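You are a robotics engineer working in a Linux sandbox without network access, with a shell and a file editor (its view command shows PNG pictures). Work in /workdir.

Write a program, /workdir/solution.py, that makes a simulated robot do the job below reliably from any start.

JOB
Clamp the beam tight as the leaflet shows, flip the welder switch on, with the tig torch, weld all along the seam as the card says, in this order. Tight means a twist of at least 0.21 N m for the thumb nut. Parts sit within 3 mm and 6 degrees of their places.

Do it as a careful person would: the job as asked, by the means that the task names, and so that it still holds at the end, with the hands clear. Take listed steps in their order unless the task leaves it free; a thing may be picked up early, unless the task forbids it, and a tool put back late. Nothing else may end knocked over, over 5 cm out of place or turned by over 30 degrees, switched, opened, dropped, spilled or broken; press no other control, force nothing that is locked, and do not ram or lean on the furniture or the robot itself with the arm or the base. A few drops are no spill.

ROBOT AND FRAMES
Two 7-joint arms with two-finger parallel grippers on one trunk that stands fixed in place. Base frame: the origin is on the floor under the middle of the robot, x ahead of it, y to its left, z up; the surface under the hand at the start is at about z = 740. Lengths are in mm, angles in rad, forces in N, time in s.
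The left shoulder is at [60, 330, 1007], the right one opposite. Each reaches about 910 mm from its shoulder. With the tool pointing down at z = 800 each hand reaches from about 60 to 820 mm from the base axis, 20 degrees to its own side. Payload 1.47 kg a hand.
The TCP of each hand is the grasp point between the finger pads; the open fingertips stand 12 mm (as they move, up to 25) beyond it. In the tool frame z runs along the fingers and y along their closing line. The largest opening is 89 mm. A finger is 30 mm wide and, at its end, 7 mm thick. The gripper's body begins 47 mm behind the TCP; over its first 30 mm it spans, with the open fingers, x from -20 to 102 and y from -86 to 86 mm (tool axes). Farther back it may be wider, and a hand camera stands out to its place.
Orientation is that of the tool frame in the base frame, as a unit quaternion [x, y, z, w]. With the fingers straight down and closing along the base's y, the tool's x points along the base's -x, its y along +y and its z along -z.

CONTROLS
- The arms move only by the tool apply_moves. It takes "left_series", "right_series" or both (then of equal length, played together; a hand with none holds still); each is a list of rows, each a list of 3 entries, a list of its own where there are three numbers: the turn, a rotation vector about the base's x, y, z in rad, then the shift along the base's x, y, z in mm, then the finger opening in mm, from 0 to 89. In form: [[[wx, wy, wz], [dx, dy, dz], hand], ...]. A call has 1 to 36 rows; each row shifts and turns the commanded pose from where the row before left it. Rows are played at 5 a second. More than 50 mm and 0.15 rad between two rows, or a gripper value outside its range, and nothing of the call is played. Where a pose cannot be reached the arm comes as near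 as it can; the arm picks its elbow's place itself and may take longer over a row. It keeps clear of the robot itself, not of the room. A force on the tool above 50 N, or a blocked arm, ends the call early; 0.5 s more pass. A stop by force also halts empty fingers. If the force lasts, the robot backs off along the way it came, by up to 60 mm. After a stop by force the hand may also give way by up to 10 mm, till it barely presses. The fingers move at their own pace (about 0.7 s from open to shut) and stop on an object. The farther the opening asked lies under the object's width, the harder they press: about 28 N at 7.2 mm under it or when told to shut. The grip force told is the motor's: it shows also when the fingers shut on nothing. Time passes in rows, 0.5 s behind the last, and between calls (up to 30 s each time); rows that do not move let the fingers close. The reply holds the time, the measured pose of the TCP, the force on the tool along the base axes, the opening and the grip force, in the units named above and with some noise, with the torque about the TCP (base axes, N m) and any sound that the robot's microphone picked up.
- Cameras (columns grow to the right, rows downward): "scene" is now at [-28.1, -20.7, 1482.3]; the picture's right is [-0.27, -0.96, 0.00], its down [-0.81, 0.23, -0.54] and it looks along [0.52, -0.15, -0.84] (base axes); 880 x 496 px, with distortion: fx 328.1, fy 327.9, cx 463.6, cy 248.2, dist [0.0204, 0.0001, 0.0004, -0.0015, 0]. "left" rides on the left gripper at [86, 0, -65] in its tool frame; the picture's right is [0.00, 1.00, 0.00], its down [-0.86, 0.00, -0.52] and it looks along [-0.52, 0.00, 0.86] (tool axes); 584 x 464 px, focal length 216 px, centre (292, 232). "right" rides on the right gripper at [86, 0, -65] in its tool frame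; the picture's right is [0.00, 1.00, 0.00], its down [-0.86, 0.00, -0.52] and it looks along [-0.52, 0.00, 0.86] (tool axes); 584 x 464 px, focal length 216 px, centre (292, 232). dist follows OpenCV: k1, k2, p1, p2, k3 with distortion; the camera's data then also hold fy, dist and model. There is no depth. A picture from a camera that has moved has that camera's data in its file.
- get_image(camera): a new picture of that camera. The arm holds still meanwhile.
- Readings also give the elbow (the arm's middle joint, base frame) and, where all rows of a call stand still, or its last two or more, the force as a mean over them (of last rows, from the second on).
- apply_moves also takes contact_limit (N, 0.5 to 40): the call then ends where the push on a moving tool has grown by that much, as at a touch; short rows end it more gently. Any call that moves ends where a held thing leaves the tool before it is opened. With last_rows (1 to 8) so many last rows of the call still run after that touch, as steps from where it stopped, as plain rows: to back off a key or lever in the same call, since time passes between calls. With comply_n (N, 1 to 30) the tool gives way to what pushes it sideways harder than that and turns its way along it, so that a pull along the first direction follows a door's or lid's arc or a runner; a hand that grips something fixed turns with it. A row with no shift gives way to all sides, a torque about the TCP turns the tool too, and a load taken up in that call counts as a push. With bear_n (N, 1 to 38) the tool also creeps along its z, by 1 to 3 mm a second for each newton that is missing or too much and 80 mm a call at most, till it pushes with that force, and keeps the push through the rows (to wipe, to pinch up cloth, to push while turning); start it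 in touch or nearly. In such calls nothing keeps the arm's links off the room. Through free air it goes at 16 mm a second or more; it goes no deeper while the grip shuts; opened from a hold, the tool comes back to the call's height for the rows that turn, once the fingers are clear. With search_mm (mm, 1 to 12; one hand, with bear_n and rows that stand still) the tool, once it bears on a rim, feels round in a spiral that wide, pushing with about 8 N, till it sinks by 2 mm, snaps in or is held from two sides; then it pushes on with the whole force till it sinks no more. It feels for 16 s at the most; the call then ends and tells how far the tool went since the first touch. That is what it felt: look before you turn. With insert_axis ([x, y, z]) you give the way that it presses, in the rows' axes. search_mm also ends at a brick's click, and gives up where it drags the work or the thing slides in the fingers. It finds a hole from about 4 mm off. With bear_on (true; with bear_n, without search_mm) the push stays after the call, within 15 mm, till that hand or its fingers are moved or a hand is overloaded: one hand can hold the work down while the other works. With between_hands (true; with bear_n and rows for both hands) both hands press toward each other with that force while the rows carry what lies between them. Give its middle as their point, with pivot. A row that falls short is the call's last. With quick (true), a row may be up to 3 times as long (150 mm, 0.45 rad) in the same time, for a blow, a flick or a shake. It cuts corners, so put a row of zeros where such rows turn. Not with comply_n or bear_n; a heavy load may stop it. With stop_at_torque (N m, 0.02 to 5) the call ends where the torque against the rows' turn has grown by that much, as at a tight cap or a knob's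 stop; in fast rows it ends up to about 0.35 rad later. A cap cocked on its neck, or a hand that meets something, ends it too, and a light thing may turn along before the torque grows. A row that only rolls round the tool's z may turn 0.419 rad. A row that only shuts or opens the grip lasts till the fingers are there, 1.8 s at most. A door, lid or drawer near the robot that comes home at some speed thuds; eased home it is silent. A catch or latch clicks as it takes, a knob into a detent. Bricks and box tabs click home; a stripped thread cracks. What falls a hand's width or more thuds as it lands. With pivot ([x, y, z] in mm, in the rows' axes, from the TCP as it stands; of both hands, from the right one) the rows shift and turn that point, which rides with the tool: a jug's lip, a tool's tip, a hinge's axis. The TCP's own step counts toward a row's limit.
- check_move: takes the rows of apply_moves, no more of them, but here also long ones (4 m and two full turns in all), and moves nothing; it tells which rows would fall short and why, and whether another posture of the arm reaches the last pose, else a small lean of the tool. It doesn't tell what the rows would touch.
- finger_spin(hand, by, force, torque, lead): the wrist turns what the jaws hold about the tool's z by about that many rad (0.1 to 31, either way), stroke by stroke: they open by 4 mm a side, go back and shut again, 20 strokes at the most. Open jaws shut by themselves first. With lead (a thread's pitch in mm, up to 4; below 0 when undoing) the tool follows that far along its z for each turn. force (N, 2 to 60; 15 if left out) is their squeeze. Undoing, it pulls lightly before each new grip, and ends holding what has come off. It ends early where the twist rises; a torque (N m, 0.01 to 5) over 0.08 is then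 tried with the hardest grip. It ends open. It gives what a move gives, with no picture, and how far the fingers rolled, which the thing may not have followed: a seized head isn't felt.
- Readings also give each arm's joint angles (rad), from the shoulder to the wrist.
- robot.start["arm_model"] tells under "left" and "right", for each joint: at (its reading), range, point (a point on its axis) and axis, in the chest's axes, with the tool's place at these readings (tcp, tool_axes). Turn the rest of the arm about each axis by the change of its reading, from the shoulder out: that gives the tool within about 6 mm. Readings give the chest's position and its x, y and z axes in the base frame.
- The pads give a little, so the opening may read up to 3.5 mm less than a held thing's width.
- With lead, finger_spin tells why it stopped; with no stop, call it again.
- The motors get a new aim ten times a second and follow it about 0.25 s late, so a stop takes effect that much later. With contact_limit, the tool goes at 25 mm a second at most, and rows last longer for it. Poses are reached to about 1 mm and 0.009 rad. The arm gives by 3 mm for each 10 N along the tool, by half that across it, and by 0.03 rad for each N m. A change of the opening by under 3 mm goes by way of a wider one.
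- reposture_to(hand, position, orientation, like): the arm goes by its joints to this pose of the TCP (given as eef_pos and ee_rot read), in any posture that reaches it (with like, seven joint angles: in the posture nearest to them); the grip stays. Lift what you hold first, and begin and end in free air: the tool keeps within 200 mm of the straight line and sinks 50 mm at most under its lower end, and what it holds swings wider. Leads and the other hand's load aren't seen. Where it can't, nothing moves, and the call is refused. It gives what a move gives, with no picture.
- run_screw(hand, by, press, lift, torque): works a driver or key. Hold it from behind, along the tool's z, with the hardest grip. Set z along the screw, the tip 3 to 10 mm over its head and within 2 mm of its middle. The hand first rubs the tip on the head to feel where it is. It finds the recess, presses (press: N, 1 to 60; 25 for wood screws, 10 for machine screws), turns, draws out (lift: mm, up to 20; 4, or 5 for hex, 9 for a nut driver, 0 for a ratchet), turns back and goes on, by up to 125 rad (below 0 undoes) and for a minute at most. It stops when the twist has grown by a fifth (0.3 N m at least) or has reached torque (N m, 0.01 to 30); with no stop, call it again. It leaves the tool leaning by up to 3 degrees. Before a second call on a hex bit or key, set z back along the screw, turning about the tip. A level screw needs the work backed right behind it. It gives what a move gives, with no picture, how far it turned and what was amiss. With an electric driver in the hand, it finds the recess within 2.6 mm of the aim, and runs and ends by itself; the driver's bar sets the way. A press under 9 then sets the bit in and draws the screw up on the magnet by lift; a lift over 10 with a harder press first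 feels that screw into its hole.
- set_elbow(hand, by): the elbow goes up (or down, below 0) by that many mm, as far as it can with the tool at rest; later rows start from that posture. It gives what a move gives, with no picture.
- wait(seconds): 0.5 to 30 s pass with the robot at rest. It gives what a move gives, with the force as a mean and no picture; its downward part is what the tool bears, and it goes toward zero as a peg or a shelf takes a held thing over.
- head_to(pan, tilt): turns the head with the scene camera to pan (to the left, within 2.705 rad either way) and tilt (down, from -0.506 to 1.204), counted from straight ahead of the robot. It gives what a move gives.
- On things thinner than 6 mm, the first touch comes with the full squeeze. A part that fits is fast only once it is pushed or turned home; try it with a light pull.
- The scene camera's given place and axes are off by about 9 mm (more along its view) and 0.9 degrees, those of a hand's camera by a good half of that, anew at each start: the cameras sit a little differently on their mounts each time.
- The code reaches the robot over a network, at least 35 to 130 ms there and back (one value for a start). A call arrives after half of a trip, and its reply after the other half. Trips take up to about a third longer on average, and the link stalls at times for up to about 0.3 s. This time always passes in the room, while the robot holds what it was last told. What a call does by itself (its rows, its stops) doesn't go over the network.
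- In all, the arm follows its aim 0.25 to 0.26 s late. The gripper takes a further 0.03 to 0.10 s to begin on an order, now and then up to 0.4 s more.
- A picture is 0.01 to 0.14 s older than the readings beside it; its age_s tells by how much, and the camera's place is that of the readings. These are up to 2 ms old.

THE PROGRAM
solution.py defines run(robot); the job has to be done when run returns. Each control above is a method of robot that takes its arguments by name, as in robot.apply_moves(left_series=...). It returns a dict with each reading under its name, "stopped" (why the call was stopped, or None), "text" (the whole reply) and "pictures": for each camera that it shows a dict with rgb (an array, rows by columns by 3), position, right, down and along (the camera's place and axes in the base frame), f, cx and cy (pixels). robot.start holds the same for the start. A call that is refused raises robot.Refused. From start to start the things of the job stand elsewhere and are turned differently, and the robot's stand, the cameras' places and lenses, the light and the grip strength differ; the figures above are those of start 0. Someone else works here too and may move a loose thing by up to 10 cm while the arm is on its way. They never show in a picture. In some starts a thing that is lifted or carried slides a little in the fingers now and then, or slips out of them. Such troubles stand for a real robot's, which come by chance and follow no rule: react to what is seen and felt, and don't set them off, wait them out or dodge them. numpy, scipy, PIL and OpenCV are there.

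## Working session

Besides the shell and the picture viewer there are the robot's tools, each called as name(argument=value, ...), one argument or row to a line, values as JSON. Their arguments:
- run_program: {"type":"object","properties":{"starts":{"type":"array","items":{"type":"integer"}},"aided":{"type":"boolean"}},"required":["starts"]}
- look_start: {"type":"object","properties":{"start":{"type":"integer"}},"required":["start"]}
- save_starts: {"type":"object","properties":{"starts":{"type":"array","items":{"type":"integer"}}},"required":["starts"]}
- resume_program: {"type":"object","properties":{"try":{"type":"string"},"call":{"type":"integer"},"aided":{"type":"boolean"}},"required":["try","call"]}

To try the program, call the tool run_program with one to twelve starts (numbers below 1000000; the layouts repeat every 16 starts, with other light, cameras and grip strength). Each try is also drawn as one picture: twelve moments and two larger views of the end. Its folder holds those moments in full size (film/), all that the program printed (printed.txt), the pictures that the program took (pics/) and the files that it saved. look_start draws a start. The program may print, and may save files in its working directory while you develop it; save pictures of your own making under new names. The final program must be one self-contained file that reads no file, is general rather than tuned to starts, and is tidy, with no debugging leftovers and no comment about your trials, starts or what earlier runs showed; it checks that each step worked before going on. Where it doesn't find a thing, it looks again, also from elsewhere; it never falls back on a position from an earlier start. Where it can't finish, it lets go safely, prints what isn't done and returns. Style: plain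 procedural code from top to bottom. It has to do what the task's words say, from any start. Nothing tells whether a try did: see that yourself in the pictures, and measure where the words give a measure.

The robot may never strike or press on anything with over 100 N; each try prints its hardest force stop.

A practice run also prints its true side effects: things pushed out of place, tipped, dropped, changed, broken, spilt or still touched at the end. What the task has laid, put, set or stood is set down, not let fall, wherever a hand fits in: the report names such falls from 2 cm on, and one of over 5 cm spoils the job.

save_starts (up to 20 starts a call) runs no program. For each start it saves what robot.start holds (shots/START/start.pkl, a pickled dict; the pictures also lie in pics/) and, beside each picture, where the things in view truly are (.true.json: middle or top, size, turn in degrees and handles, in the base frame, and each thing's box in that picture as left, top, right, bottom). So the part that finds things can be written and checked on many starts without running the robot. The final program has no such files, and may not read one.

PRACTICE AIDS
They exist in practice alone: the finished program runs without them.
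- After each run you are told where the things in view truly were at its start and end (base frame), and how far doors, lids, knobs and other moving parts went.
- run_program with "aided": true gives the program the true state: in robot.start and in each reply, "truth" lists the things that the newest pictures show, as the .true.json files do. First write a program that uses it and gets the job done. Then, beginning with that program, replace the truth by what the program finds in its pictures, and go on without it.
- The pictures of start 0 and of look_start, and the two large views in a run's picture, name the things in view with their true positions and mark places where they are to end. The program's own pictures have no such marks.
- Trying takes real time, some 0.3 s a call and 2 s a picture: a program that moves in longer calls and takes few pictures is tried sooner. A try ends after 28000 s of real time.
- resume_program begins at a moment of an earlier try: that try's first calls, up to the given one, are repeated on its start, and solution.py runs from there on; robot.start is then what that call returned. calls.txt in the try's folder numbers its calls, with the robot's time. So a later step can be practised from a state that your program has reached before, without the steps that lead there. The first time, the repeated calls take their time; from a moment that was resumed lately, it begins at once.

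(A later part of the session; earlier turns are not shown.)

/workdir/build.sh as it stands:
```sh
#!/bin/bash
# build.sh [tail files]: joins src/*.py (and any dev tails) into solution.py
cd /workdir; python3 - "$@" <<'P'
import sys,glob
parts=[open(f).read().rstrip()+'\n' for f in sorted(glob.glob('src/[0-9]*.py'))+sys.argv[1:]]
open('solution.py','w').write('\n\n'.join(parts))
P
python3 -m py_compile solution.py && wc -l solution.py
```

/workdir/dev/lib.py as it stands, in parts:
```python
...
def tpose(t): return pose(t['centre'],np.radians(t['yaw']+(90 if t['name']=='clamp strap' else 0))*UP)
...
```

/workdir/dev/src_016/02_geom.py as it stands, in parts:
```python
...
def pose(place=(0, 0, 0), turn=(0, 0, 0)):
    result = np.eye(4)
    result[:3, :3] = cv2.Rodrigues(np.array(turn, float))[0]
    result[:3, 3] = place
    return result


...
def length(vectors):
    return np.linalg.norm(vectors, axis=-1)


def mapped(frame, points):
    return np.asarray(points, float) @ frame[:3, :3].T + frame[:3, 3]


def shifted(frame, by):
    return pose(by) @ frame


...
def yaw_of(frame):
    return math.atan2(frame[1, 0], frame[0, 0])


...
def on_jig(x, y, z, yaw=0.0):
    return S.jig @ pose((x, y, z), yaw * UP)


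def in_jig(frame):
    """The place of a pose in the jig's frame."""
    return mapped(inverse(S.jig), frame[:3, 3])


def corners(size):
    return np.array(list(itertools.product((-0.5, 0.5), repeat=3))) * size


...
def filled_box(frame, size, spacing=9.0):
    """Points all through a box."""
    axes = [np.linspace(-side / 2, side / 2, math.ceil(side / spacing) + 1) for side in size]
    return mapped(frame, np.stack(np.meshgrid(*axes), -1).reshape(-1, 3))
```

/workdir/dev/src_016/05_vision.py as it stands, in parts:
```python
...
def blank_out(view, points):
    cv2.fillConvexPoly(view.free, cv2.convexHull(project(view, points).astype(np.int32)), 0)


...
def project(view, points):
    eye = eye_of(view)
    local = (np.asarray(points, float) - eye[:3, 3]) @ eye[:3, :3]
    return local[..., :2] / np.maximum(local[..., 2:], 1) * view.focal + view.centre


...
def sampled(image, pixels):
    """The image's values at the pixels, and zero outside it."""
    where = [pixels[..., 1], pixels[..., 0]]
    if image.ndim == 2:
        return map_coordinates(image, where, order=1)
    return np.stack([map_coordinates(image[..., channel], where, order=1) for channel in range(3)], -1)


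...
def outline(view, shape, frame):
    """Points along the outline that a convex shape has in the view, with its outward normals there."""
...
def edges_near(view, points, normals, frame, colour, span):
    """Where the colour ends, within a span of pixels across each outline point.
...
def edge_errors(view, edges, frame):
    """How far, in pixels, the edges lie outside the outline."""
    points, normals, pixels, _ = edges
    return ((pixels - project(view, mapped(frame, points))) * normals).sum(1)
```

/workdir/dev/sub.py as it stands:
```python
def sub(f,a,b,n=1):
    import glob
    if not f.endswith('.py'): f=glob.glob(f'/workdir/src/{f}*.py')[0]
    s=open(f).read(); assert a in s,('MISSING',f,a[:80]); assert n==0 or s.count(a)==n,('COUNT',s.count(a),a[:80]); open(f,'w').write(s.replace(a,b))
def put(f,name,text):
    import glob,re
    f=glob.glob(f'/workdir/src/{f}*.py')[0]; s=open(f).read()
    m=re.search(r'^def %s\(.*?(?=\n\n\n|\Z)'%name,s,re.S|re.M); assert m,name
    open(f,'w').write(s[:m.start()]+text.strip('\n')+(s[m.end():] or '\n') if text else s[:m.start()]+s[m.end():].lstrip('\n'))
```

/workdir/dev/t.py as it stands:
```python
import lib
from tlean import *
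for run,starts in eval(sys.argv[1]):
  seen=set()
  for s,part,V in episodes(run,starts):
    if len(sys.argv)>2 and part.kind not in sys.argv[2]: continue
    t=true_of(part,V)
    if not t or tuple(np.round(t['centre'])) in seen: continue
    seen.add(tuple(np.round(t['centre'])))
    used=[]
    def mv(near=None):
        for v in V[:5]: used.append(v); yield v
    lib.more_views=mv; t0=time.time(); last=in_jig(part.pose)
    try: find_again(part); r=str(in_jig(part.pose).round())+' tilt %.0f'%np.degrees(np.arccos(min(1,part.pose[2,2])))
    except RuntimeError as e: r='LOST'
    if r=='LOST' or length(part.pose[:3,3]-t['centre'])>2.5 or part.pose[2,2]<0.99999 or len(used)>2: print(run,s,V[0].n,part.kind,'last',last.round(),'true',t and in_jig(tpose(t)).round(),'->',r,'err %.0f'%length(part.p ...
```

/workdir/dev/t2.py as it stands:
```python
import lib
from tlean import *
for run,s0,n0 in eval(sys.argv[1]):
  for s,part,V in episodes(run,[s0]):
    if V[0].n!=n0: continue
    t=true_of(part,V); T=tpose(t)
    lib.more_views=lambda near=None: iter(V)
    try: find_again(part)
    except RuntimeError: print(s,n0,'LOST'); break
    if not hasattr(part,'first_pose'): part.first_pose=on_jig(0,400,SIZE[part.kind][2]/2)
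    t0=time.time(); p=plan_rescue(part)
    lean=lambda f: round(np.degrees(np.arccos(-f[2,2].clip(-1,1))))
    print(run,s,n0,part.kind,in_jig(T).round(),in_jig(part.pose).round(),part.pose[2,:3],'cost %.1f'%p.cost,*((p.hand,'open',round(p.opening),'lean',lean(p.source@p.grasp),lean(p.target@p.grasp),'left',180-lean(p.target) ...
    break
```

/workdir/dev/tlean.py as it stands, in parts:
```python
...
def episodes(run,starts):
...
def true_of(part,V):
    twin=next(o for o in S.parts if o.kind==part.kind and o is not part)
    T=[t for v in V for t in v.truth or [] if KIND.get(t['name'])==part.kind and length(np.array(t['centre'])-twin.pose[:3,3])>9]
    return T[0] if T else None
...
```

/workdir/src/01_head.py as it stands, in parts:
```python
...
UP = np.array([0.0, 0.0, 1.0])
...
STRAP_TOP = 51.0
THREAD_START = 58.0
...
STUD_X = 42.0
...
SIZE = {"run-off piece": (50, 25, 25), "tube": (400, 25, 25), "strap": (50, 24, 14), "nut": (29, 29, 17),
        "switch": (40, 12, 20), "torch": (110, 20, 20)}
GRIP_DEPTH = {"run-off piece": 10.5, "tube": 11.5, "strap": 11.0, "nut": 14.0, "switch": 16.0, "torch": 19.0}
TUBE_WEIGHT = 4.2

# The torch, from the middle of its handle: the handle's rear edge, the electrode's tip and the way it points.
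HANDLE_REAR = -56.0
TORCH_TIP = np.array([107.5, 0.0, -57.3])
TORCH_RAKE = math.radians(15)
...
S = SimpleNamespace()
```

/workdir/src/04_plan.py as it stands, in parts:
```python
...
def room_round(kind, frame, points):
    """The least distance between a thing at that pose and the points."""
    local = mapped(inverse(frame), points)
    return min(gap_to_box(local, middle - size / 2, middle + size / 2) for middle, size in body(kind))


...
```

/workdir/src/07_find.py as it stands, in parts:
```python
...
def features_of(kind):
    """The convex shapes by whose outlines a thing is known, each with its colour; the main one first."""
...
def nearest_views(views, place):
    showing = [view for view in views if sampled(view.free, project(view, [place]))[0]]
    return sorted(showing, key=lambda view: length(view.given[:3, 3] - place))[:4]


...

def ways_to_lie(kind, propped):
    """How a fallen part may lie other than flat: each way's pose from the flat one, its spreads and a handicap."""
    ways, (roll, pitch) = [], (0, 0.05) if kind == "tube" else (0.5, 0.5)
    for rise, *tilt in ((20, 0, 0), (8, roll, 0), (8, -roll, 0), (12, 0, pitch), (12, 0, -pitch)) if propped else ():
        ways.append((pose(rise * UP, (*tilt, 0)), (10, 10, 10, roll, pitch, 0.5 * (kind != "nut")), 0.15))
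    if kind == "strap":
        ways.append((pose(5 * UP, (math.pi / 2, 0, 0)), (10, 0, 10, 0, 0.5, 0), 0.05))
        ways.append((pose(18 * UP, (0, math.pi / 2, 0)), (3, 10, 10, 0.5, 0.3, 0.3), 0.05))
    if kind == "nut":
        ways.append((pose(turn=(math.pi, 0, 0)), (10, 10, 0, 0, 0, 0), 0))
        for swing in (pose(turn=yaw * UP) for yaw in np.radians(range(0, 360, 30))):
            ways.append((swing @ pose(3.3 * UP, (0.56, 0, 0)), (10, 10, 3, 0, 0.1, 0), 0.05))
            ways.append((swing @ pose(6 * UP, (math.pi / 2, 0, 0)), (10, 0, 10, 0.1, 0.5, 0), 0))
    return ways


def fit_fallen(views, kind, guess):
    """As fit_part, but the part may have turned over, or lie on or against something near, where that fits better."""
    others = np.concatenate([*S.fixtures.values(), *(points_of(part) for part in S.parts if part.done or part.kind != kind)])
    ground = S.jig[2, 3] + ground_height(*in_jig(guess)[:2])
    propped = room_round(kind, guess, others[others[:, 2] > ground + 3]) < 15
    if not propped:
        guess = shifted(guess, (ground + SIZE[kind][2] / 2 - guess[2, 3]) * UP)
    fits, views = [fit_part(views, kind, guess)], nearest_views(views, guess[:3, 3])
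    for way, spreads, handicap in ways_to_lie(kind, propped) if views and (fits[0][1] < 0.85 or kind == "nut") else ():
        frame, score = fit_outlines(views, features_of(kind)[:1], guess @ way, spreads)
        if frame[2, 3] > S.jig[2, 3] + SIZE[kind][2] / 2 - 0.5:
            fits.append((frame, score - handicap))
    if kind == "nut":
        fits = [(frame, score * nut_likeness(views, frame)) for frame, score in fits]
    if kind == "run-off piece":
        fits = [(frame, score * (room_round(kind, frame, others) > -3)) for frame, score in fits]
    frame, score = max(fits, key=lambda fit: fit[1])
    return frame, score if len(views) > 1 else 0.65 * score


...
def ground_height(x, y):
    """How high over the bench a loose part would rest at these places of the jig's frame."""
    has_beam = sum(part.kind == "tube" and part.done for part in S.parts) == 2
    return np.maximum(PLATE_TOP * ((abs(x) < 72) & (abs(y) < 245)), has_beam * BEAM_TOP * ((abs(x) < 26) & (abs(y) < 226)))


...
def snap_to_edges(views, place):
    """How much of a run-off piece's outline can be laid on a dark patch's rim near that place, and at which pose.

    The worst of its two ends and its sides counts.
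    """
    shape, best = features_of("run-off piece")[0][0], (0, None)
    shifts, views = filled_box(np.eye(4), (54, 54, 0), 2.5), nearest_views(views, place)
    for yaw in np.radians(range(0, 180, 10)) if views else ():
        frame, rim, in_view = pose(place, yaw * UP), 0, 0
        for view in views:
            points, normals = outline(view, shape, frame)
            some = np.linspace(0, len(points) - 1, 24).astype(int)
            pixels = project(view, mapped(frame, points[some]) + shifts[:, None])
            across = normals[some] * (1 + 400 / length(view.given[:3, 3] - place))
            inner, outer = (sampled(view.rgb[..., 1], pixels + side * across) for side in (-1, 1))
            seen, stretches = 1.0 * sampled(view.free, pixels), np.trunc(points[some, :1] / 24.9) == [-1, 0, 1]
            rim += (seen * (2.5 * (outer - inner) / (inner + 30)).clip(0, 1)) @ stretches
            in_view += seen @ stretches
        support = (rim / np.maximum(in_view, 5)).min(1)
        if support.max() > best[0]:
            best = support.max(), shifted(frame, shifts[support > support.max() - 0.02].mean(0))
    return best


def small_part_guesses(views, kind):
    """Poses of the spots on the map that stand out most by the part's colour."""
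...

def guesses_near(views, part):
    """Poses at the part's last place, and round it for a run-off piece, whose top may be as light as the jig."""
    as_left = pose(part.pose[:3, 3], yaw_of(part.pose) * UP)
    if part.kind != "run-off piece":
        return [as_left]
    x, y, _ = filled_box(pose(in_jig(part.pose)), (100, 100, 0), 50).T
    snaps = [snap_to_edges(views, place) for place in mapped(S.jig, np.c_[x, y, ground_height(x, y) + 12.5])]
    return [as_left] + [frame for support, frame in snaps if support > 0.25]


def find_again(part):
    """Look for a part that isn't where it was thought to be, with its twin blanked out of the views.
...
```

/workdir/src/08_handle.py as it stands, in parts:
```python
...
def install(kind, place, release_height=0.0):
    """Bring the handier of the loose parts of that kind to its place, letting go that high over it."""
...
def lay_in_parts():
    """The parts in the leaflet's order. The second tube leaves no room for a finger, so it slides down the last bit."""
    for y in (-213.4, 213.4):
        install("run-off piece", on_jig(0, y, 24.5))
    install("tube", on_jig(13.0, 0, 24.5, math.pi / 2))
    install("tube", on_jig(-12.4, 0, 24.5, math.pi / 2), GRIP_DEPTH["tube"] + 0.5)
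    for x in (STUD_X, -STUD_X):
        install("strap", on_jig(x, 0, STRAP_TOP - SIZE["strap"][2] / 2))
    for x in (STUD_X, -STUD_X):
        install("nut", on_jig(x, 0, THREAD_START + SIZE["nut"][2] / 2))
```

View /workdir/v/a.png

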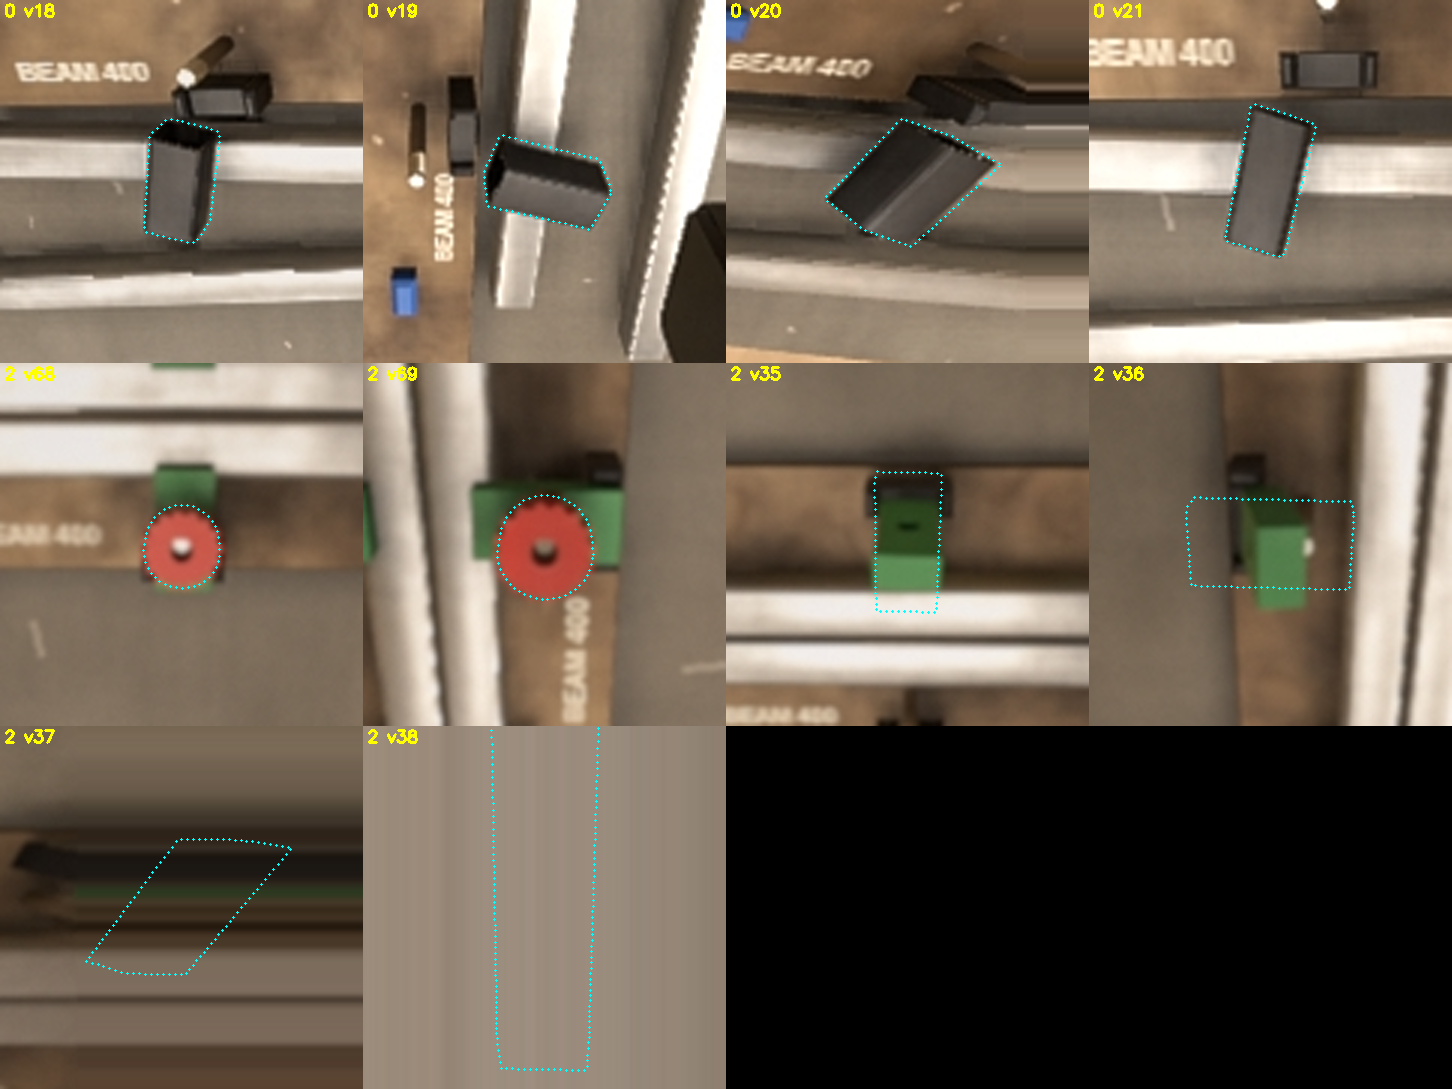

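```bash
cd /workdir/dev && python3 - <<'E'
from sub import *
put('07','guesses_near','''
def likely_poses(views, part):
    """Where a lost part may well lie: as it was left; a nut or a strap also on a stud.

    A run-off piece, whose top may be as light as the jig, is tried all round its last place and on the tubes.
    """
    guesses = [pose(part.pose[:3, 3], yaw_of(part.pose) * UP)]
    if part.kind in ON_STUD:
        guesses += [on_jig(x, 0, ON_STUD[part.kind]) for x in (STUD_X, -STUD_X)]
    if part.kind == "run-off piece":
        x, y, _ = filled_box(pose(in_jig(part.pose)), (100, 100, 0), 50).T
        places = [mapped(S.jig, np.c_[x, y, ground_height(x, y) + 12.5])]
        places += [filled_box(shifted(tube.pose, 25 * UP), (400, 0, 0), 50) for tube in S.parts if tube.kind == "tube"]
        snaps = [snap_to_edges(views, place) for place in np.concatenate(places)]
        guesses += [frame for support, frame in snaps if support > 0.25]
    return guesses
''')
sub('07','guesses_near(views, part)','likely_poses(views, part)')
sub('01','''TUBE_WEIGHT = 4.2
''','''TUBE_WEIGHT = 4.2

# How high the middle of a part is when it has been put on a stud.
ON_STUD = {"strap": STRAP_TOP - SIZE["strap"][2] / 2, "nut": THREAD_START + SIZE["nut"][2] / 2}
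''')
sub('08','''    for x in (STUD_X, -STUD_X):
        install("strap", on_jig(x, 0, STRAP_TOP - SIZE["strap"][2] / 2))
    for x in (STUD_X, -STUD_X):
        install("nut", on_jig(x, 0, THREAD_START + SIZE["nut"][2] / 2))''','''    for kind, x in itertools.product(("strap", "nut"), (STUD_X, -STUD_X)):
        install(kind, on_jig(x, 0, ON_STUD[kind]))''')
sub('08','''        find_again(part)
    else:''','''        find_again(part)
        if kind == "nut" and part.pose[2, 2] > 0.9 and length((part.pose - place)[:3, 3]) < 3:
            break
    else:''')
E
(python3 t.py '[(23,[0,1,2,3,4,5])]'  > /tmp/a.txt 2>&1 &  python3 t.py '[(23,[6,7,9,10,11,13])]' > /tmp/b.txt 2>&1; wait); cat /tmp/a.txt /tmp/b.txt;  python3 t2.py '[(23,2,68),(23,2,70),(23,2,79),(23,2,89)]'; cat ../src/09*.py ../src/10*.py
```

```text
23 1 23 run-off piece last [ -0. 214.  51.] true [-31. 235.  32.] -> [-31. 235.  32.] tilt 19 err 0 2 3.2s
23 1 48 nut last [41.  0. 85.] true [41. 58. 20.] -> [41. 58. 20.] tilt 180 err 1 2 1.2s
23 1 54 nut last [41. 58. 20.] true [61. 58. 20.] -> [61. 58. 20.] tilt 180 err 1 2 1.2s
23 1 61 nut last [-42.   1.  84.] true [-104.   75.    8.] -> [-104.   75.    8.] tilt 180 err 1 2 0.7s
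23 2 18 run-off piece last [21. 55. 59.] true [ 23. 158.  31.] -> [ 23. 158.  31.] tilt 16 err 1 2 3.3s
23 2 35 strap last [44.  1. 84.] true [52.  0. 62.] -> [51. -0. 62.] tilt 82 err 1 2 0.6s
23 2 40 strap last [49.  5. 37.] true [53.  0. 62.] -> [50.  0. 48.] tilt 94 err 14 2 0.6s
23 2 47 strap last [-41.   1.  82.] true [-53.  73.  19.] -> [-53.  74.  25.] tilt 12 err 6 2 0.5s
23 2 55 strap last [-53.  73.  25.] true [-82.  71.  16.] -> [-84.  73.  11.] tilt 23 err 6 2 0.7s
23 2 68 nut last [-41.   2.  84.] true [-42.   0.  67.] -> [-43.   1.  72.] tilt 32 err 5 2 0.8s
23 3 29 tube last [15.  0. 70.] true [-60. -28.  53.] -> [-62. -26.  49.] tilt 9 err 4 2 0.5s
23 3 49 nut last [-56. 103.  56.] true [-168.  229.   14.] -> [-168.  229.   14.] tilt 87 err 1 2 1.3s
23 4 18 run-off piece last [   0. -215.   49.] true [   0. -126.   30.] -> [  -1. -125.   29.] tilt 18 err 2 2 3.7s
23 4 21 run-off piece last [ 62. 241.  48.] true [ 66. 108.  24.] -> [-134.  122.   38.] tilt 0 err 201 2 2.7s
23 4 34 tube last [13. -1. 66.] true [-1.  6. 37.] -> [-2.  8. 35.] tilt 4 err 3 2 0.6s
23 4 38 tube last [-12.  -1.  86.] true [-61. -17.  55.] -> [-61. -15.  54.] tilt 8 err 2 2 0.5s
23 4 61 nut last [-40. 297.  45.] true [-12. 408.   8.] -> [-12. 407.   8.] tilt 180 err 1 2 0.6s
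23 4 63 nut last [-102.  412.   20.] true [-102.  415.   14.] -> [-102.  414.   14.] tilt 89 err 1 2 0.4s
23 4 65 nut last [-101.  416.   58.] true [-118.  367.    8.] -> [-118.  367.    8.] tilt 180 err 1 2 0.4s
23 4 67 nut last [-101.  412.   56.] true [-343.   39. -686.] -> LOST err 865 5 1.8s
23 5 27 tube last [12.  1. 67.] true [-13.   1.  28.] -> [-20. -13.  24.] tilt 0 err 16 2 0.6s
23 5 29 tube last [-25. -14.  89.] true [-23.  -3.  33.] -> [-27. -14.  24.] tilt 0 err 14 2 0.6s
23 5 50 nut last [ 69. 252.  46.] true [ 84. 341.   8.] -> [ 84. 341.   8.] tilt 180 err 1 2 1.0s
23 5 52 nut last [ 86. 391.  20.] true [ 87. 394.  14.] -> [ 87. 394.  14.] tilt 88 err 1 2 0.7s
23 6 35 strap last [-42.  -0.  84.] true [-89. 103.  14.] -> [-89. 103.  15.] tilt 16 err 1 2 0.5s
23 6 43 nut last [ 15. 170.  56.] true [ -6. 267.   8.] -> [ -6. 267.   8.] tilt 180 err 1 2 0.7s
23 6 53 nut last [-46.  27.  84.] true [-109.  163.    8.] -> [-109.  163.    8.] tilt 180 err 1 2 0.7s
23 7 18 run-off piece last [  -9. -127.   50.] true [-20. -38.  24.] -> [ -83. -162.   24.] tilt 0 err 138 2 3.2s
23 7 49 strap last [61. 36. 24.] true [87. 64. 15.] -> [87. 64. 14.] tilt 19 err 1 2 0.6s
23 7 57 strap last [-42.  -1.  83.] true [-81. 129.  16.] -> [-81. 128.  17.] tilt 21 err 1 2 0.5s
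23 7 65 nut last [41. -0. 84.] true [96. 62.  8.] -> [96. 62.  8.] tilt 180 err 1 2 1.0s
23 9 27 tube last [14. -0. 68.] true [-5. -4. 37.] -> [-6. -7. 35.] tilt 3 err 4 2 0.5s
23 9 49 nut last [-43.  -0.  85.] true [-127.  148.   12.] -> [-130.  147.   14.] tilt 103 err 4 2 0.7s
23 9 51 nut last [-130.  147.   14.] true [-138.  146.   14.] -> [-138.  145.   14.] tilt 87 err 1 2 0.6s
23 10 23 run-off piece last [ -0. 213.  50.] true [-16. 224.  37.] -> [-16. 225.  37.] tilt 2 err 1 2 3.2s
23 10 27 tube last [14.  1. 68.] true [15. 11. 37.] -> [15. 12. 38.] tilt 3 err 2 2 0.6s
23 10 52 nut last [43. -1. 86.] true [469. 167.  13.] -> LOST err 464 5 3.3s
23 11 39 strap last [-73.  51.  80.] true [-132.  181.   12.] -> [-132.  181.   12.] tilt 90 err 0 2 0.4s
23 11 41 strap last [-132.  181.   12.] true [-192.  217.   12.] -> [-192.  217.   12.] tilt 90 err 0 2 0.2s
23 11 51 nut last [40. 28. 85.] true [84. 74. 14.] -> [83. 74. 14.] tilt 86 err 1 2 1.0s
23 11 58 nut last [-59. 139.  53.] true [-91. 268.  12.] -> [-90. 268.  12.] tilt 46 err 1 2 0.6s
23 13 18 run-off piece last [ -15. -155.   51.] true [-82. -36.  22.] -> [-82. -37.  24.] tilt 0 err 3 2 3.1s
23 13 38 strap last [41. -2. 84.] true [30. 20. 42.] -> [29. 19. 42.] tilt 7 err 1 2 0.6s
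23 13 56 nut last [-41.   2.  87.] true [-42.  -0.  67.] -> [-42.   1.  73.] tilt 32 err 6 2 0.8s
23 2 68 nut [-42.   0.  67.] [-43.   1.  72.] [-0.01  0.53  0.85] cost 0.3 right open 51 lean 28 10 left 0 6s
23 2 70 nut [-42.   0.  67.] [-43.   1.  72.] [-0.04  0.53  0.85] cost 0.3 right open 51 lean 28 10 left 0 6s
23 2 79 nut [-42.   0.  67.] [-43.   1.  69.] [-0.17  0.15  0.97] cost 0.3 right open 51 lean 14 10 left 0 7s
23 2 89 nut [-42.   0.  67.] [-43.  -0.  70.] [-0.23  0.05  0.97] cost 0.3 right open 51 lean 9 10 left 0 8s
# ---------------------------------------------------------------- the thumb nuts

def clockwise_arc(start, centre, angle, turn_step, lead=0.0):
    """Poses that turn the tool about the vertical through the centre, sinking by the lead for each turn."""
    count = max(1, math.ceil(abs(angle) / turn_step))
    return [shifted(turned(start, -part * UP, centre), -lead * part / (2 * math.pi) * UP)
            for part in angle * np.arange(1, count + 1) / count]


def turn_clockwise(hand, centre, angle, turn_step, torque, lead=0.0):
    """Turn the hand by the angle, or till the torque has grown that much. Returns how far it went."""
    start, before = S.aim[hand], winding(hand, tool(hand), joints(hand)[6])
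    if play(hand, clockwise_arc(start, centre, angle, turn_step, lead), turn_step=0.41, stop_at_torque=torque):
        return angle
    rough = before - winding(hand, tool(hand), joints(hand)[6])
    return rough + wrapped(lean_and_heading(start)[1] - lean_and_heading(tool(hand))[1] - rough)


def plan_strokes(nut):
    """The hand, grasp and first heading that give the nut the longest comfortable stroke."""
    (holds, hold_costs), step, plans = grasps("nut"), math.pi / 16, []
    frames = np.array([nut.pose @ pose(turn=-index * step * UP) for index in range(32)])
    for hand in HANDS:
        ratings = rate_grasps(hand, frames, holds, 40, obstacles(nut), 2)
        for hold, hold_cost, costs, windings in zip(holds, hold_costs, *ratings):
            goes_on = (np.maximum(costs, np.roll(costs, -1)) < 2.5) & (np.abs(windings - np.roll(windings, -1)) < 0.5)
            for first in np.flatnonzero(goes_on & ~np.roll(goes_on, 1)):
                stroke = step * np.roll(goes_on, -first).argmin()
                plans.append(SimpleNamespace(part=nut, hand=hand, grasp=hold, source=frames[first], opening=40,
                                             stroke=stroke, cost=10 / stroke + hold_cost + 0.3 * S.parked[hand]))
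    if not plans:
        raise RuntimeError("a thumb nut is out of reach")
    return min(plans, key=lambda plan: plan.cost)


def tighten(nut):
    """Spin the nut down stroke by stroke, then twist it slowly till it bears the torque twice running.

    Where the pads slide round the nut before that, the torque is eased, but never below the least allowed.
    """
    plan, centre = plan_strokes(nut), nut.pose[:3, 3]
    hand, pace = plan.hand, 0.4 if plan.grasp[2, 2] < -0.999 else 0.14
    if not (travel(hand, backed_off(plan.source @ plan.grasp), plan.opening) and close_on(plan)):
        raise RuntimeError("a thumb nut can't be gripped")
    stops, total, torque = 0, 0.0, FULL_TORQUE
    while holding(plan) and total < 60:
        if stops:
            angle = turn_clockwise(hand, centre, min(plan.stroke, 1.4), 0.04, torque)
        else:
            angle = turn_clockwise(hand, centre, plan.stroke, pace, 0.16, THREAD_PITCH)
        total += max(angle, 0.3)
        if "torque" in str(S.now["stopped"]):
            stops += 1
        elif stops:
            stops, torque = 0, max(LEAST_TORQUE, 0.85 * torque)
        if stops == 3:
            break
        height = max(STRAP_TOP, THREAD_START - THREAD_PITCH * total / (2 * math.pi)) + SIZE["nut"][2] / 2
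        plan.source = shifted(plan.source, (height - in_jig(plan.source)[2]) * UP)
        grip(hand, plan.opening)
        play(hand, clockwise_arc(S.aim[hand], centre, -angle, pace) + [plan.source @ plan.grasp], turn_step=0.41)
        grip(hand, 0)
    let_go(plan)
    if stops < 3 or THREAD_PITCH * total / (2 * math.pi) < (THREAD_START - STRAP_TOP) / 2:
        raise RuntimeError("a thumb nut won't come down tight")


def tighten_nuts():
    for nut in [part for part in S.parts if part.kind == "nut"]:
        tighten(nut)


# ---------------------------------------------------------------- the switch

def switch_heading(view):
    """Which way the white line on top of the switch's bar points, from the jig's x axis."""
    lines = np.array([[(x, y, SIZE["switch"][2] / 2) for x in range(8, 16)] for y in (0, -3.5, 3.5)])
    headings = np.radians(np.arange(-180, 180, 2))
    points = np.array([mapped(pose(S.switch.pose[:3, 3], (yaw_of(S.jig) + heading) * UP), lines) for heading in headings])
    blue = sampled(view.rgb[..., 2], project(view, points)).mean(2)
    return headings[gaussian_filter1d(blue[:, 0] - blue[:, 1:].max(1), 2, mode="wrap").argmax()]


def switch_on():
    """Turn the bar a quarter turn, so that its mark points from OFF on the left to ON on the right."""
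    upright = pose(S.switch.pose[:3, 3], yaw_of(S.jig) * UP)
    plan = plan_move(S.switch, upright, upright)
    if plan.cost == math.inf:
        raise RuntimeError("the switch is out of reach")
    hand, middle = plan.hand, plan.target
    for _ in range(4):
        if not travel(hand, backed_off(middle @ plan.grasp), 45):
            continue
        heading = switch_heading(look(hand))
        if abs(heading + math.pi / 4) < 0.15:
            return
        plan.source, plan.opening = middle @ pose(turn=heading * UP), 45
        if play(hand, [backed_off(plan.source @ plan.grasp)]) and close_on(plan):
            turn_clockwise(hand, middle[:3, 3], heading + math.pi / 4 + 0.12, 0.05, 0.3)
            let_go(plan)
            S.switch.pose = upright
    raise RuntimeError("the switch won't turn to ON")


# ---------------------------------------------------------------- the weld

def torch_on_seam(y, height, attitude):
    """The torch's pose with its tip that high over the seam.

    Its attitude (heading, pitch, roll) is the given one at the left end and eases to upright at the right.
    """
    upright = np.array([math.pi / 2, 0, 0])
    angles = upright + (attitude - upright) * (y + SEAM_END) / (2 * SEAM_END)
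    return S.jig @ pose((0.4, y, BEAM_TOP + height), Rotation.from_euler("ZYX", angles).as_rotvec()) @ pose(-TORCH_TIP)


def plan_weld():
    """The hand, grasp and attitude that take the torch from its rest all along the seam with the least strain."""
    points, (holds, hold_costs), plans = obstacles(S.torch), grasps("torch"), []
    attitudes = np.radians(list(itertools.product(range(40, 91, 10), (0, -5), range(-24, 25, 8))))
    frames = np.array([S.torch.pose] + [torch_on_seam(SEAM_END, 0, attitude) for attitude in attitudes])
    for hand in HANDS:
        costs, windings = rate_grasps(hand, frames, holds, 42, points, 8)
        costs = (costs[:, :1] + costs[:, 1:] + hold_costs[:, None] + np.abs(attitudes - [math.pi / 2, 0, 0]) @ [2, 4, 3]
                 + 2 * S.parked[hand] + np.where(np.abs(windings[:, 1:] - windings[:, :1]) < math.pi, 0, np.inf))
        plans += [SimpleNamespace(part=S.torch, hand=hand, grasp=holds[h], source=S.torch.pose, opening=42,
                                  attitude=attitudes[a], cost=costs[h, a]) for h, a in np.argwhere(np.isfinite(costs))]
    tall = points[points[:, 2] > S.jig[2, 3] + BEAM_TOP + 3]
    for plan in sorted(plans, key=lambda plan: plan.cost):
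        way = np.array([torch_on_seam(y, 0, plan.attitude) for y in np.linspace(SEAM_END, -SEAM_END, 21)])
        if pose_costs(plan.hand, way @ plan.grasp, 20, points, 8).max() < 4 and all(room_round("torch", frame, tall) > 2 for frame in way):
            return plan
    raise RuntimeError("the torch can't reach along the seam")


def torch_slide(plan):
    """How far the held torch sits ahead of where it is thought to be, by the rear edge of its dark handle."""
    view, slides = look(plan.hand), np.arange(-13, 15, 0.25)
    lines = [[(HANDLE_REAR + slide, y, 9) for y in range(-4, 5)] for slide in slides]
    shade = sampled(view.rgb, project(view, mapped(view.tool @ inverse(plan.grasp), lines))).mean((1, 2))
    return slides[gaussian_filter1d(shade, 4, order=1, mode="nearest").argmax()]


def carry_torch(plan, goal):
    """Carry the torch to above that pose, and allow for how it sits in the fingers there. True if it got there."""
    if not (holding(plan) and carry(plan, goal)):
        return False
    plan.grasp = pose((-torch_slide(plan), 0, 0)) @ plan.grasp
    return holding(plan)


def run_bead(plan, start, end):
    """Touch the tip on the seam, lift it to strike the arc, follow the seam without a stop, and lift away.

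    A pause between calls would be a stop, so all of it is one call. Its rows last long enough because
    the idle hand moves too, and under a contact limit no hand goes faster than 25 mm a second.
    """
    hand, idle = plan.hand, OTHER[plan.hand]
    count = math.ceil((start - end - 9.5) / (2 * WELDING_SPEED))
    stations = np.append(start - 1.5, np.linspace(start - 10, end - 0.5, count + 1))
    ready = torch_on_seam(stations[0], 7, plan.attitude)
    if not (carry_torch(plan, ready) and play(hand, [ready @ plan.grasp], step=3, contact_limit=2)):
        return
    if not feel(hand, -17 * UP, 1.5, speed=2.5):
        return
    touch = in_jig(held_pose(plan) @ pose(TORCH_TIP))[2] - BEAM_TOP
    height = np.clip(ARC_LENGTH, touch + 4.6, touch + 5.7)
    way = [S.aim[hand]] + [torch_on_seam(y, height, plan.attitude) @ plan.grasp for y in stations]
    way.append(shifted(way[-1], 25 * UP))
    seconds = -np.diff(stations) / ([STARTING_SPEED] + count * [WELDING_SPEED])
    strides = np.r_[0, 25 * seconds * np.resize([1, 1, -1, -1], len(seconds)), 0]
    command("apply_moves", contact_limit=8, last_rows=1,
            **{hand + "_series": [row(*step_between(a, b), 0) for a, b in zip(way, way[1:])],
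               idle + "_series": [row(stride * UP, 0 * UP, S.opening[idle]) for stride in strides]})
    aside, S.aim = S.aim[idle], {one: tool(one) for one in HANDS}
    play(idle, [aside])


def find_torch_again():
    S.torch.pose = search("the torch in its rest", find_torch, [], S.torch.pose[:3, 3] + 150 * S.jig[:3, 1])


def put_torch_back(plan):
    """Lay the torch in its rest, and see that it lies there."""
    plan.target = plan.source
    if carry_torch(plan, plan.target):
        lower(plan, 16, 9)
    elif holding(plan):
        raise RuntimeError("the torch can't be brought back to its rest")
    let_go(plan)
    S.torch.pose, score = fit_part([look(plan.hand)], "torch", plan.target)
    if score < 0.4 or length((S.torch.pose - plan.target)[:3, 3]) > 10:
        find_torch_again()


def bead_width(views, y):
    """How wide the bright band between coppery borders is at that place, judged against the tubes beside it."""
    points = mapped(S.jig, [[(x, y + dy, BEAM_TOP) for dy in range(-3, 4)] for x in np.arange(-12, 12, 0.3)])
    showing = nearest_views(views, points.mean((0, 1)))
    if not showing:
        raise RuntimeError("the bead can't be looked over")
    profile = sampled(showing[0].rgb, project(showing[0], points)).mean(1)
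    red, _, blue = (profile[20:60] / (1 + np.median(np.r_[profile[:18], profile[-18:]], 0))).T
    coppery = np.flatnonzero(red > 1.13 * blue)
    return 0.3 * (red[coppery[0]:coppery[-1] + 1] > 0.6).sum() if len(coppery) else 0.0


def unwelded_stretches():
    """The stretches of the seam, each from its left end to its right, where the bead is thin or missing."""
    views = []
    for y in (-135, 0, 135):
        target = on_jig(0, y, BEAM_TOP)[:3, 3]
        views += look_at(nearer_hand(target), target, 170, yaw_of(S.jig) + math.pi)
    widths = np.array([bead_width(views, y) for y in np.arange(SEAM_END - 5, -SEAM_END, -10)])
    wanting = widths < max(2.9, 0.57 * np.median(widths))
    return (SEAM_END - 10 * np.flatnonzero(np.diff(np.r_[0, wanting, 0]))).reshape(-1, 2).tolist()


def weld():
    """Weld from left to right, look the bead over, and go back to any stretch that was missed."""
    stretches = [(SEAM_END, -SEAM_END)]
    for _ in range(7):
        plan = plan_weld()
        if not take(plan):
            find_torch_again()
            continue
        for start, end in stretches:
            run_bead(plan, start, end)
        put_torch_back(plan)
        stretches = unwelded_stretches()
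        if not stretches:
            return
    raise RuntimeError("the bead has gaps")
# ---------------------------------------------------------------- the job

def begin(robot):
    S.robot, S.now = robot, robot.start
    S.arm, S.chest = robot.start["arm_model"], np.array(robot.start["chest position"], float)
    S.bias = dict.fromkeys(HANDS, 0 * UP)
    S.aim = {hand: tool(hand) for hand in HANDS}
    S.opening = dict.fromkeys(HANDS, WIDE_OPEN)
    S.parked = dict.fromkeys(HANDS, False)
    S.mount = dict.fromkeys(HANDS + ("scene",), np.eye(4))
    S.jig = pose(BENCH_HEIGHT * UP)
    S.parts, S.held = [], None
    S.fixtures = {hand: np.concatenate([ring(75, z) + shoulder(hand) for z in range(-260, 80, 20)]) for hand in HANDS}


def stand_clear():
    """Set down whatever is still held, and take both hands away."""
    if S.held:
        feel(S.held.hand, -150 * UP, 5, speed=20)
        let_go(S.held)
    for hand in HANDS:
        park(hand)


def run(robot):
    begin(robot)
    steps = [("finding the things", survey), ("laying the parts in the jig", lay_in_parts),
             ("tightening the thumb nuts", tighten_nuts), ("switching the welder on", switch_on),
             ("welding the seam", weld)]
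    try:
        while steps:
            steps[0][1]()
            steps.pop(0)
        print("The beam is clamped tight, the welder is on and the seam is welded.")
    except (RuntimeError, robot.Refused) as trouble:
        print(f"Stopped because {trouble}. Not done: {', '.join(name for name, _ in steps)}.")
    try:
        stand_clear()
    except (RuntimeError, robot.Refused) as trouble:
        print(f"The hands stay where they are because {trouble}.")
```

```bash
cd /workdir/dev && cat > t8.py <<'E'
import lib
from tlean import *
def ends(views,frame):
    shape=features_of('run-off piece')[0][0]; hit=np.zeros(3); tot=np.zeros(3)
    for v in nearest_views(views,frame[:3,3]):
        P,N=outline(v,shape,frame); e=edges_near(v,P,N,frame,'dark',2); ok=np.abs(edge_errors(v,e,frame))<1.3
        seen=sampled(v.free,project(v,mapped(frame,P)))
        hit+=ok@(np.trunc(e[0][:,:1]/24.9)==[-1,0,1]).astype(float); tot+=seen@(np.trunc(P[:,:1]/24.9)==[-1,0,1]).astype(float)
    return hit/np.maximum(tot,1)
for run,starts in eval(sys.argv[1]):
  seen=set()
  for s,part,V in episodes(run,starts):
    kind=part.kind
    if kind!='run-off piece': continue
    t=true_of(part,V)
    if not t or tuple(np.round(t['centre'])) in seen: continue
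    seen.add(tuple(np.round(t['centre']))); T=tpose(t)
    twin=next(o for o in S.parts if o.kind==kind and o is not part); views=V[:2]
    for v in views: blank_out(v, mapped(twin.pose, corners(SIZE[kind])))
    fits=[fit_fallen(views,kind,g) for g in likely_poses(views,part)+small_part_guesses(views,kind) if in_jig(g)[1]>-305]
    good=[(sc,f) for f,sc in fits if length((f-T)[:3,3])<8]; bad=[(sc,f) for f,sc in fits if length((f-T)[:3,3])>30]
    out=[]
    for L in (good,bad):
        if L: sc,f=max(L,key=lambda p:p[0]); out+=['%.2f'%sc,ends(views,f),in_jig(f).round(),'|']
        else: out+=['none |']
    print(run,s,V[0].n,*out,flush=True)
E
(python3 t8.py '[(23,[0,1,2,3,4,5,6,7,9,10,11,13]),(21,[0,1,2,3,4,5])]'  > /tmp/a.txt 2>&1 &  python3 t8.py '[(22,[0,1,2,3,4,5,6,7,9,10,11,13]),(21,[6,7,9,10,11,13])]' > /tmp/b.txt 2>&1; wait); cat /tmp/a.txt /tmp/b.txt | awk '{split($0,a,"|"); split(a[2],b," "); if ($4<0.8 || $4=="none" || (b[1]!="none" && b[1]>0.5)) print}'; cat /tmp/a.txt /tmp/b.txt | wc -l
```

```text
23 1 18 0.87 [1.   0.88 1.  ] [-38.  70.  24.] | 0.52 [0.55 0.68 0.11] [-177. -218.   38.] |
23 1 23 0.70 [0.97 0.75 0.97] [-31. 235.  32.] | 0.44 [0.14 0.01 0.41] [-149.  122.   38.] |
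23 2 18 0.73 [0.79 0.89 0.97] [ 23. 158.  31.] | 0.55 [0.07 0.02 0.15] [-156.  175.   38.] |
23 3 23 1.00 [1. 1. 1.] [  1. 282.  12.] | 0.72 [0.09 0.85 0.56] [-193.  105.   38.] |
23 4 18 0.75 [0.96 0.96 0.84] [  -1. -125.   29.] | 0.57 [0.07 0.15 0.07] [-237.  -93.   38.] |
23 4 21 0.31 [0.36 0.32 0.66] [ 71. 110.  24.] | 0.60 [0.33 0.68 0.41] [-134.  122.   38.] |
23 5 18 0.91 [0.7  0.99 1.  ] [15. 28. 24.] | 0.57 [0.24 0.47 0.22] [-128.  122.   38.] |
23 5 23 0.71 [0.58 0.8  0.58] [  1. 208.  24.] | 0.45 [0.06 0.62 0.3 ] [-128.  165.   38.] |
23 6 18 1.00 [1.   0.99 1.  ] [103. 123.  12.] | 0.57 [0.19 0.52 0.25] [-135.  120.   38.] |
23 6 23 0.71 [0.57 0.8  0.68] [  0. 209.  24.] | 0.59 [0.18 0.31 0.09] [-140.   96.   38.] |
23 7 18 none | 0.56 [0.3  0.88 0.08] [ -83. -162.   24.] |
23 7 25 0.73 [0.67 0.91 0.65] [  -0. -214.   24.] | 0.59 [0.23 0.   0.21] [-138.  101.   38.] |
23 9 18 0.99 [1. 1. 1.] [ -11. -183.   24.] | 0.58 [0.5  0.77 0.08] [ -82. -189.   24.] |
23 10 18 0.86 [0.92 0.85 1.  ] [   9. -100.   24.] | 0.54 [0.33 0.49 0.22] [ -80. -149.   24.] |
23 13 18 0.65 [0.88 0.59 0.64] [-82. -37.  24.] | 0.26 [0.17 0.21 0.29] [-92. -77.  24.] |
21 0 18 none | 0.43 [0.56 0.5  0.23] [-119.   35.   38.] |
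21 0 41 0.75 [0.96 0.82 0.6 ] [-136.   44.   12.] | 0.38 [0.57 0.66 0.45] [ -83. -229.   38.] |
21 3 18 0.94 [0.92 0.96 1.  ] [-60. -91.  24.] | 0.57 [0.64 1.   0.75] [152. 459.  12.] |
21 4 18 0.94 [0.92 0.96 1.  ] [-23.  90.  24.] | 0.65 [0.09 0.95 0.2 ] [-264.  141.   12.] |
21 5 21 none | 0.44 [0.11 0.94 0.57] [-133.  157.   30.] |
22 0 18 1.00 [1. 1. 1.] [ -16. -172.   24.] | 0.54 [0.5  0.92 0.6 ] [-267.   69.   12.] |
22 2 18 0.85 [0.73 0.89 1.  ] [ 14. -97.  24.] | 0.63 [0.21 0.69 0.29] [-155.  146.   38.] |
22 3 33 0.98 [1. 1. 1.] [  7. 313.  12.] | 0.54 [0.18 0.33 0.14] [-172.  113.   38.] |
22 5 26 1.00 [1. 1. 1.] [113. 320.  12.] | 0.68 [0.18 0.96 0.58] [-84. 176.  17.] |
22 6 23 0.94 [1.   0.97 0.76] [-68. 358.  12.] | 0.52 [0.06 0.75 0.17] [-140.  150.   31.] |
22 7 18 0.69 [0.62 0.88 1.  ] [  -9. -113.   31.] | 0.60 [0.29 0.   0.25] [-137.   45.   38.] |
22 9 18 0.45 [0.5  0.79 0.58] [-66. -39.  27.] | 0.55 [0.26 0.79 0.19] [ -82. -184.   24.] |
22 9 39 1.00 [1.   1.   0.96] [-66. 364.  12.] | 0.60 [0.07 0.26 0.15] [-85. 159.  24.] |
21 6 18 0.77 [1.   0.69 0.85] [41. 59. 24.] | 0.55 [0.19 0.72 0.36] [-137.   88.   38.] |
21 7 18 0.97 [0.92 1.   1.  ] [   8. -178.   24.] | 0.53 [0.19 0.   0.29] [-137.   83.   38.] |
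21 7 22 0.71 [0.96 0.79 1.  ] [  19. -214.   34.] | 0.58 [0.38 0.11 0.26] [-137.   49.   38.] |
21 9 18 0.63 [0.69 0.97 0.43] [-84.  55.  23.] | 0.45 [0.38 0.6  0.27] [-79. 113.  38.] |
21 9 24 0.75 [0.79 1.   0.82] [-84.  57.  21.] | 0.50 [0.04 0.56 0.13] [-86. 140.  19.] |
21 9 26 0.69 [0.72 1.   0.59] [-87.  70.  15.] | 0.49 [0.08 1.   0.15] [-87. 136.  16.] |
21 9 34 0.65 [0.7  0.9  0.62] [-86.  44.  17.] | 0.62 [0.15 0.28 0.  ] [-87.  96.  12.] |
21 9 42 0.68 [0.77 1.   0.5 ] [-86.  75.  17.] | 0.52 [0.14 0.96 0.07] [-85. -43.  15.] |
21 10 18 0.96 [0.96 0.99 1.  ] [-13. 289.  12.] | 0.51 [0.27 0.99 0.09] [-234.   83.   40.] |
21 11 18 0.57 [1.   0.29 0.85] [-88. -65.  12.] | 0.45 [0.2  0.04 0.2 ] [-97. 128.  38.] |
21 13 18 0.75 [1.   0.85 0.92] [-96. 141.  25.] | 0.36 [0.56 0.82 0.19] [ -97. -180.   50.] |
87
```

```bash
cd /workdir/dev && python3 - <<'E'
from sub import *
sub('07','''def ways_to_lie(''','''def stretches_of(points):
    """For each point of a run-off piece's outline: whether it is on one end, on a side, or on the other end."""
    return 1.0 * (np.trunc(points[:, :1] / 24.9) == [-1, 0, 1])


def run_off_likeness(views, frame):
    """A factor for the score of a run-off piece's outline: unlike a strip of shadow, it has an edge at both ends."""
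    (shape, colour), hits, in_view = features_of("run-off piece")[0], np.zeros(3), np.ones(3)
    for view in views:
        points, normals = outline(view, shape, frame)
        edges = edges_near(view, points, normals, frame, colour, 2)
        hits += (np.abs(edge_errors(view, edges, frame)) < 1.3) @ stretches_of(edges[0])
        in_view += sampled(view.free, project(view, mapped(frame, points))) @ stretches_of(points)
    return min(1.2, 0.45 + (hits / in_view)[::2].min())


def ways_to_lie(''')
sub('07','''        fits = [(frame, score * (room_round(kind, frame, others) > -3)) for frame, score in fits]
''','''        fits = [(frame, score * run_off_likeness(views, frame) * (room_round(kind, frame, others) > -3))
                for frame, score in fits]
''')
sub('07','''np.trunc(points[some, :1] / 24.9) == [-1, 0, 1]''','''stretches_of(points[some])''')
sub('07','(100, 100, 0), 50','(150, 250, 0), 50')
sub('08','''part.pose[2, 2] > 0.9 and length((part.pose - place)[:3, 3]) < 3:''','''part.pose[2, 2] > 0.8 and length((part.pose - place)[:3, 3] / [3, 3, 10]) < 1:''')
E
(python3 t.py '[(23,[0,1,2,3,4,5,6,7,9,10,11,13]),(21,[0,1,2,3,4,5])]' 'run-off piece' > /tmp/a.txt 2>&1 &  python3 t.py '[(22,[0,1,2,3,4,5,6,7,9,10,11,13]),(21,[6,7,9,10,11,13]),(16,range(100,112))]' 'run-off piece' > /tmp/b.txt 2>&1; wait); cat /tmp/a.txt /tmp/b.txt; ./lg 23 4 | grep -m3 find_again
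```

```text
23 1 23 run-off piece last [ -0. 214.  51.] true [-31. 235.  32.] -> [-31. 235.  32.] tilt 20 err 1 2 4.6s
23 2 18 run-off piece last [21. 55. 59.] true [ 23. 158.  31.] -> [ 23. 158.  31.] tilt 16 err 1 2 4.6s
23 4 18 run-off piece last [   0. -215.   49.] true [   0. -126.   30.] -> [  -0. -125.   29.] tilt 17 err 1 2 5.3s
23 4 21 run-off piece last [ 62. 241.  48.] true [ 66. 108.  24.] -> [ 66. 107.  24.] tilt 0 err 1 3 11.1s
23 7 18 run-off piece last [  -9. -127.   50.] true [-20. -38.  24.] -> LOST err 94 2 4.9s
23 10 23 run-off piece last [ -0. 213.  50.] true [-16. 224.  37.] -> [-16. 225.  37.] tilt 2 err 1 2 4.5s
23 13 18 run-off piece last [ -15. -155.   51.] true [-82. -36.  22.] -> [-84. -35.  22.] tilt 17 err 2 2 4.8s
21 0 18 run-off piece last [-69. -52.  64.] true [-136.   43.   12.] -> LOST err 127 2 5.4s
22 7 18 run-off piece last [  -1. -214.   48.] true [  -9. -113.   32.] -> [  -8. -113.   31.] tilt 15 err 1 2 4.9s
21 7 22 run-off piece last [  -7. -214.   31.] true [  19. -213.   34.] -> [  19. -214.   34.] tilt 28 err 0 2 4.9s
21 9 18 run-off piece last [ -40. -104.   49.] true [-83.  57.  18.] -> [-85.  56.  21.] tilt 46 err 4 2 5.9s
21 9 24 run-off piece last [-83.  58.  21.] true [-82.  57.  20.] -> [-84.  57.  22.] tilt 43 err 3 2 5.5s
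21 9 34 run-off piece last [-86.  70.  16.] true [-85.  45.  12.] -> [-86.  44.  18.] tilt 14 err 6 2 5.5s
21 9 42 run-off piece last [-87.  45.  12.] true [-85.  76.  12.] -> [-86.  75.  17.] tilt 14 err 5 2 5.5s
21 13 18 run-off piece last [-65.  14.  89.] true [-96. 141.  26.] -> [-96. 141.  25.] tilt 37 err 1 2 5.7s
 105.4  find_again {run-off piece <-0.5 -125.3 28.7|-9.1 -11.8 13.2>} -> None (cpu 2.5)
 140.9  find_again {run-off piece <66.1 107.4 24.5|127.0>} -> None (cpu 5.7)
 197.2  find_again {run-off piece <-176.3 333.8 12.5|94.6>} -> None (cpu 1.7)
```

```bash
cd /workdir && ./build.sh && awk 'length>120 {print FILENAME":"FNR": "$0}' src/*.py; python3 -m pyflakes solution.py 2>&1 | head; python3 - <<'E'
import re,ast
s=open('/workdir/solution.py').read(); t=ast.parse(s)
names=[n.name for n in t.body if isinstance(n,ast.FunctionDef)]+[x.id for n in t.body if isinstance(n,ast.Assign) for x in n.targets if isinstance(x,ast.Name)]
print([n for n in names if len(re.findall(r'\b%s\b'%n,s))<2])
for f in ast.walk(t):
    if isinstance(f,ast.FunctionDef):
        st={x.id for x in ast.walk(f) if isinstance(x,ast.Name) and isinstance(x.ctx,ast.Store)}|{a.arg for a in f.args.args}
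        ld={x.id for x in ast.walk(f) if isinstance(x,ast.Name) and isinstance(x.ctx,ast.Load)}
        if st-ld-{'_'}: print(f.name,st-ld-{'_'})
E
```

```text
1679 solution.py
src/04_plan.py:48:             & (np.abs(angles[:, 6]) < 2.8) & (angles > limits[:, 0] + 0.06).all(1) & (angles < limits[:, 1] - 0.06).all(1))
src/04_plan.py:171:     if (not was_parked and len(direct) <= 12 and abs(joints(hand)[2]) < 0.6 and np.isfinite(postures(hand, direct)[1]).all()
src/06_jig.py:66:         return np.concatenate([project(view, mapped(jig, point)) - patch for view, point, patch in pairs] + [values / spreads])
src/07_find.py:33:         return np.concatenate([edge_errors(view, edges, frame) - widening[k] for k, view, edges in found] + [0.3 * values])
src/07_find.py:111:     others = np.concatenate([*S.fixtures.values(), *(points_of(part) for part in S.parts if part.done or part.kind != kind)])
src/07_find.py:139:     return np.maximum(PLATE_TOP * ((abs(x) < 72) & (abs(y) < 245)), has_beam * BEAM_TOP * ((abs(x) < 26) & (abs(y) < 226)))
src/07_find.py:143:     """The views laid together as a map, that high over the ground: its cells' places, and how much they have the colour."""
src/07_find.py:330:             scores = sampled(dark, project(view, lines)).mean(1) * sampled(yellow, project(view, lines - 73 * UP)).mean(1)
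src/09_finish.py:79:     points = np.array([mapped(pose(S.switch.pose[:3, 3], (yaw_of(S.jig) + heading) * UP), lines) for heading in headings])
src/09_finish.py:131:         if pose_costs(plan.hand, way @ plan.grasp, 20, points, 8).max() < 4 and all(room_round("torch", frame, tall) > 2 for frame in way):
python3.13: No module named pyflakes
[]
play {'ends'}
```

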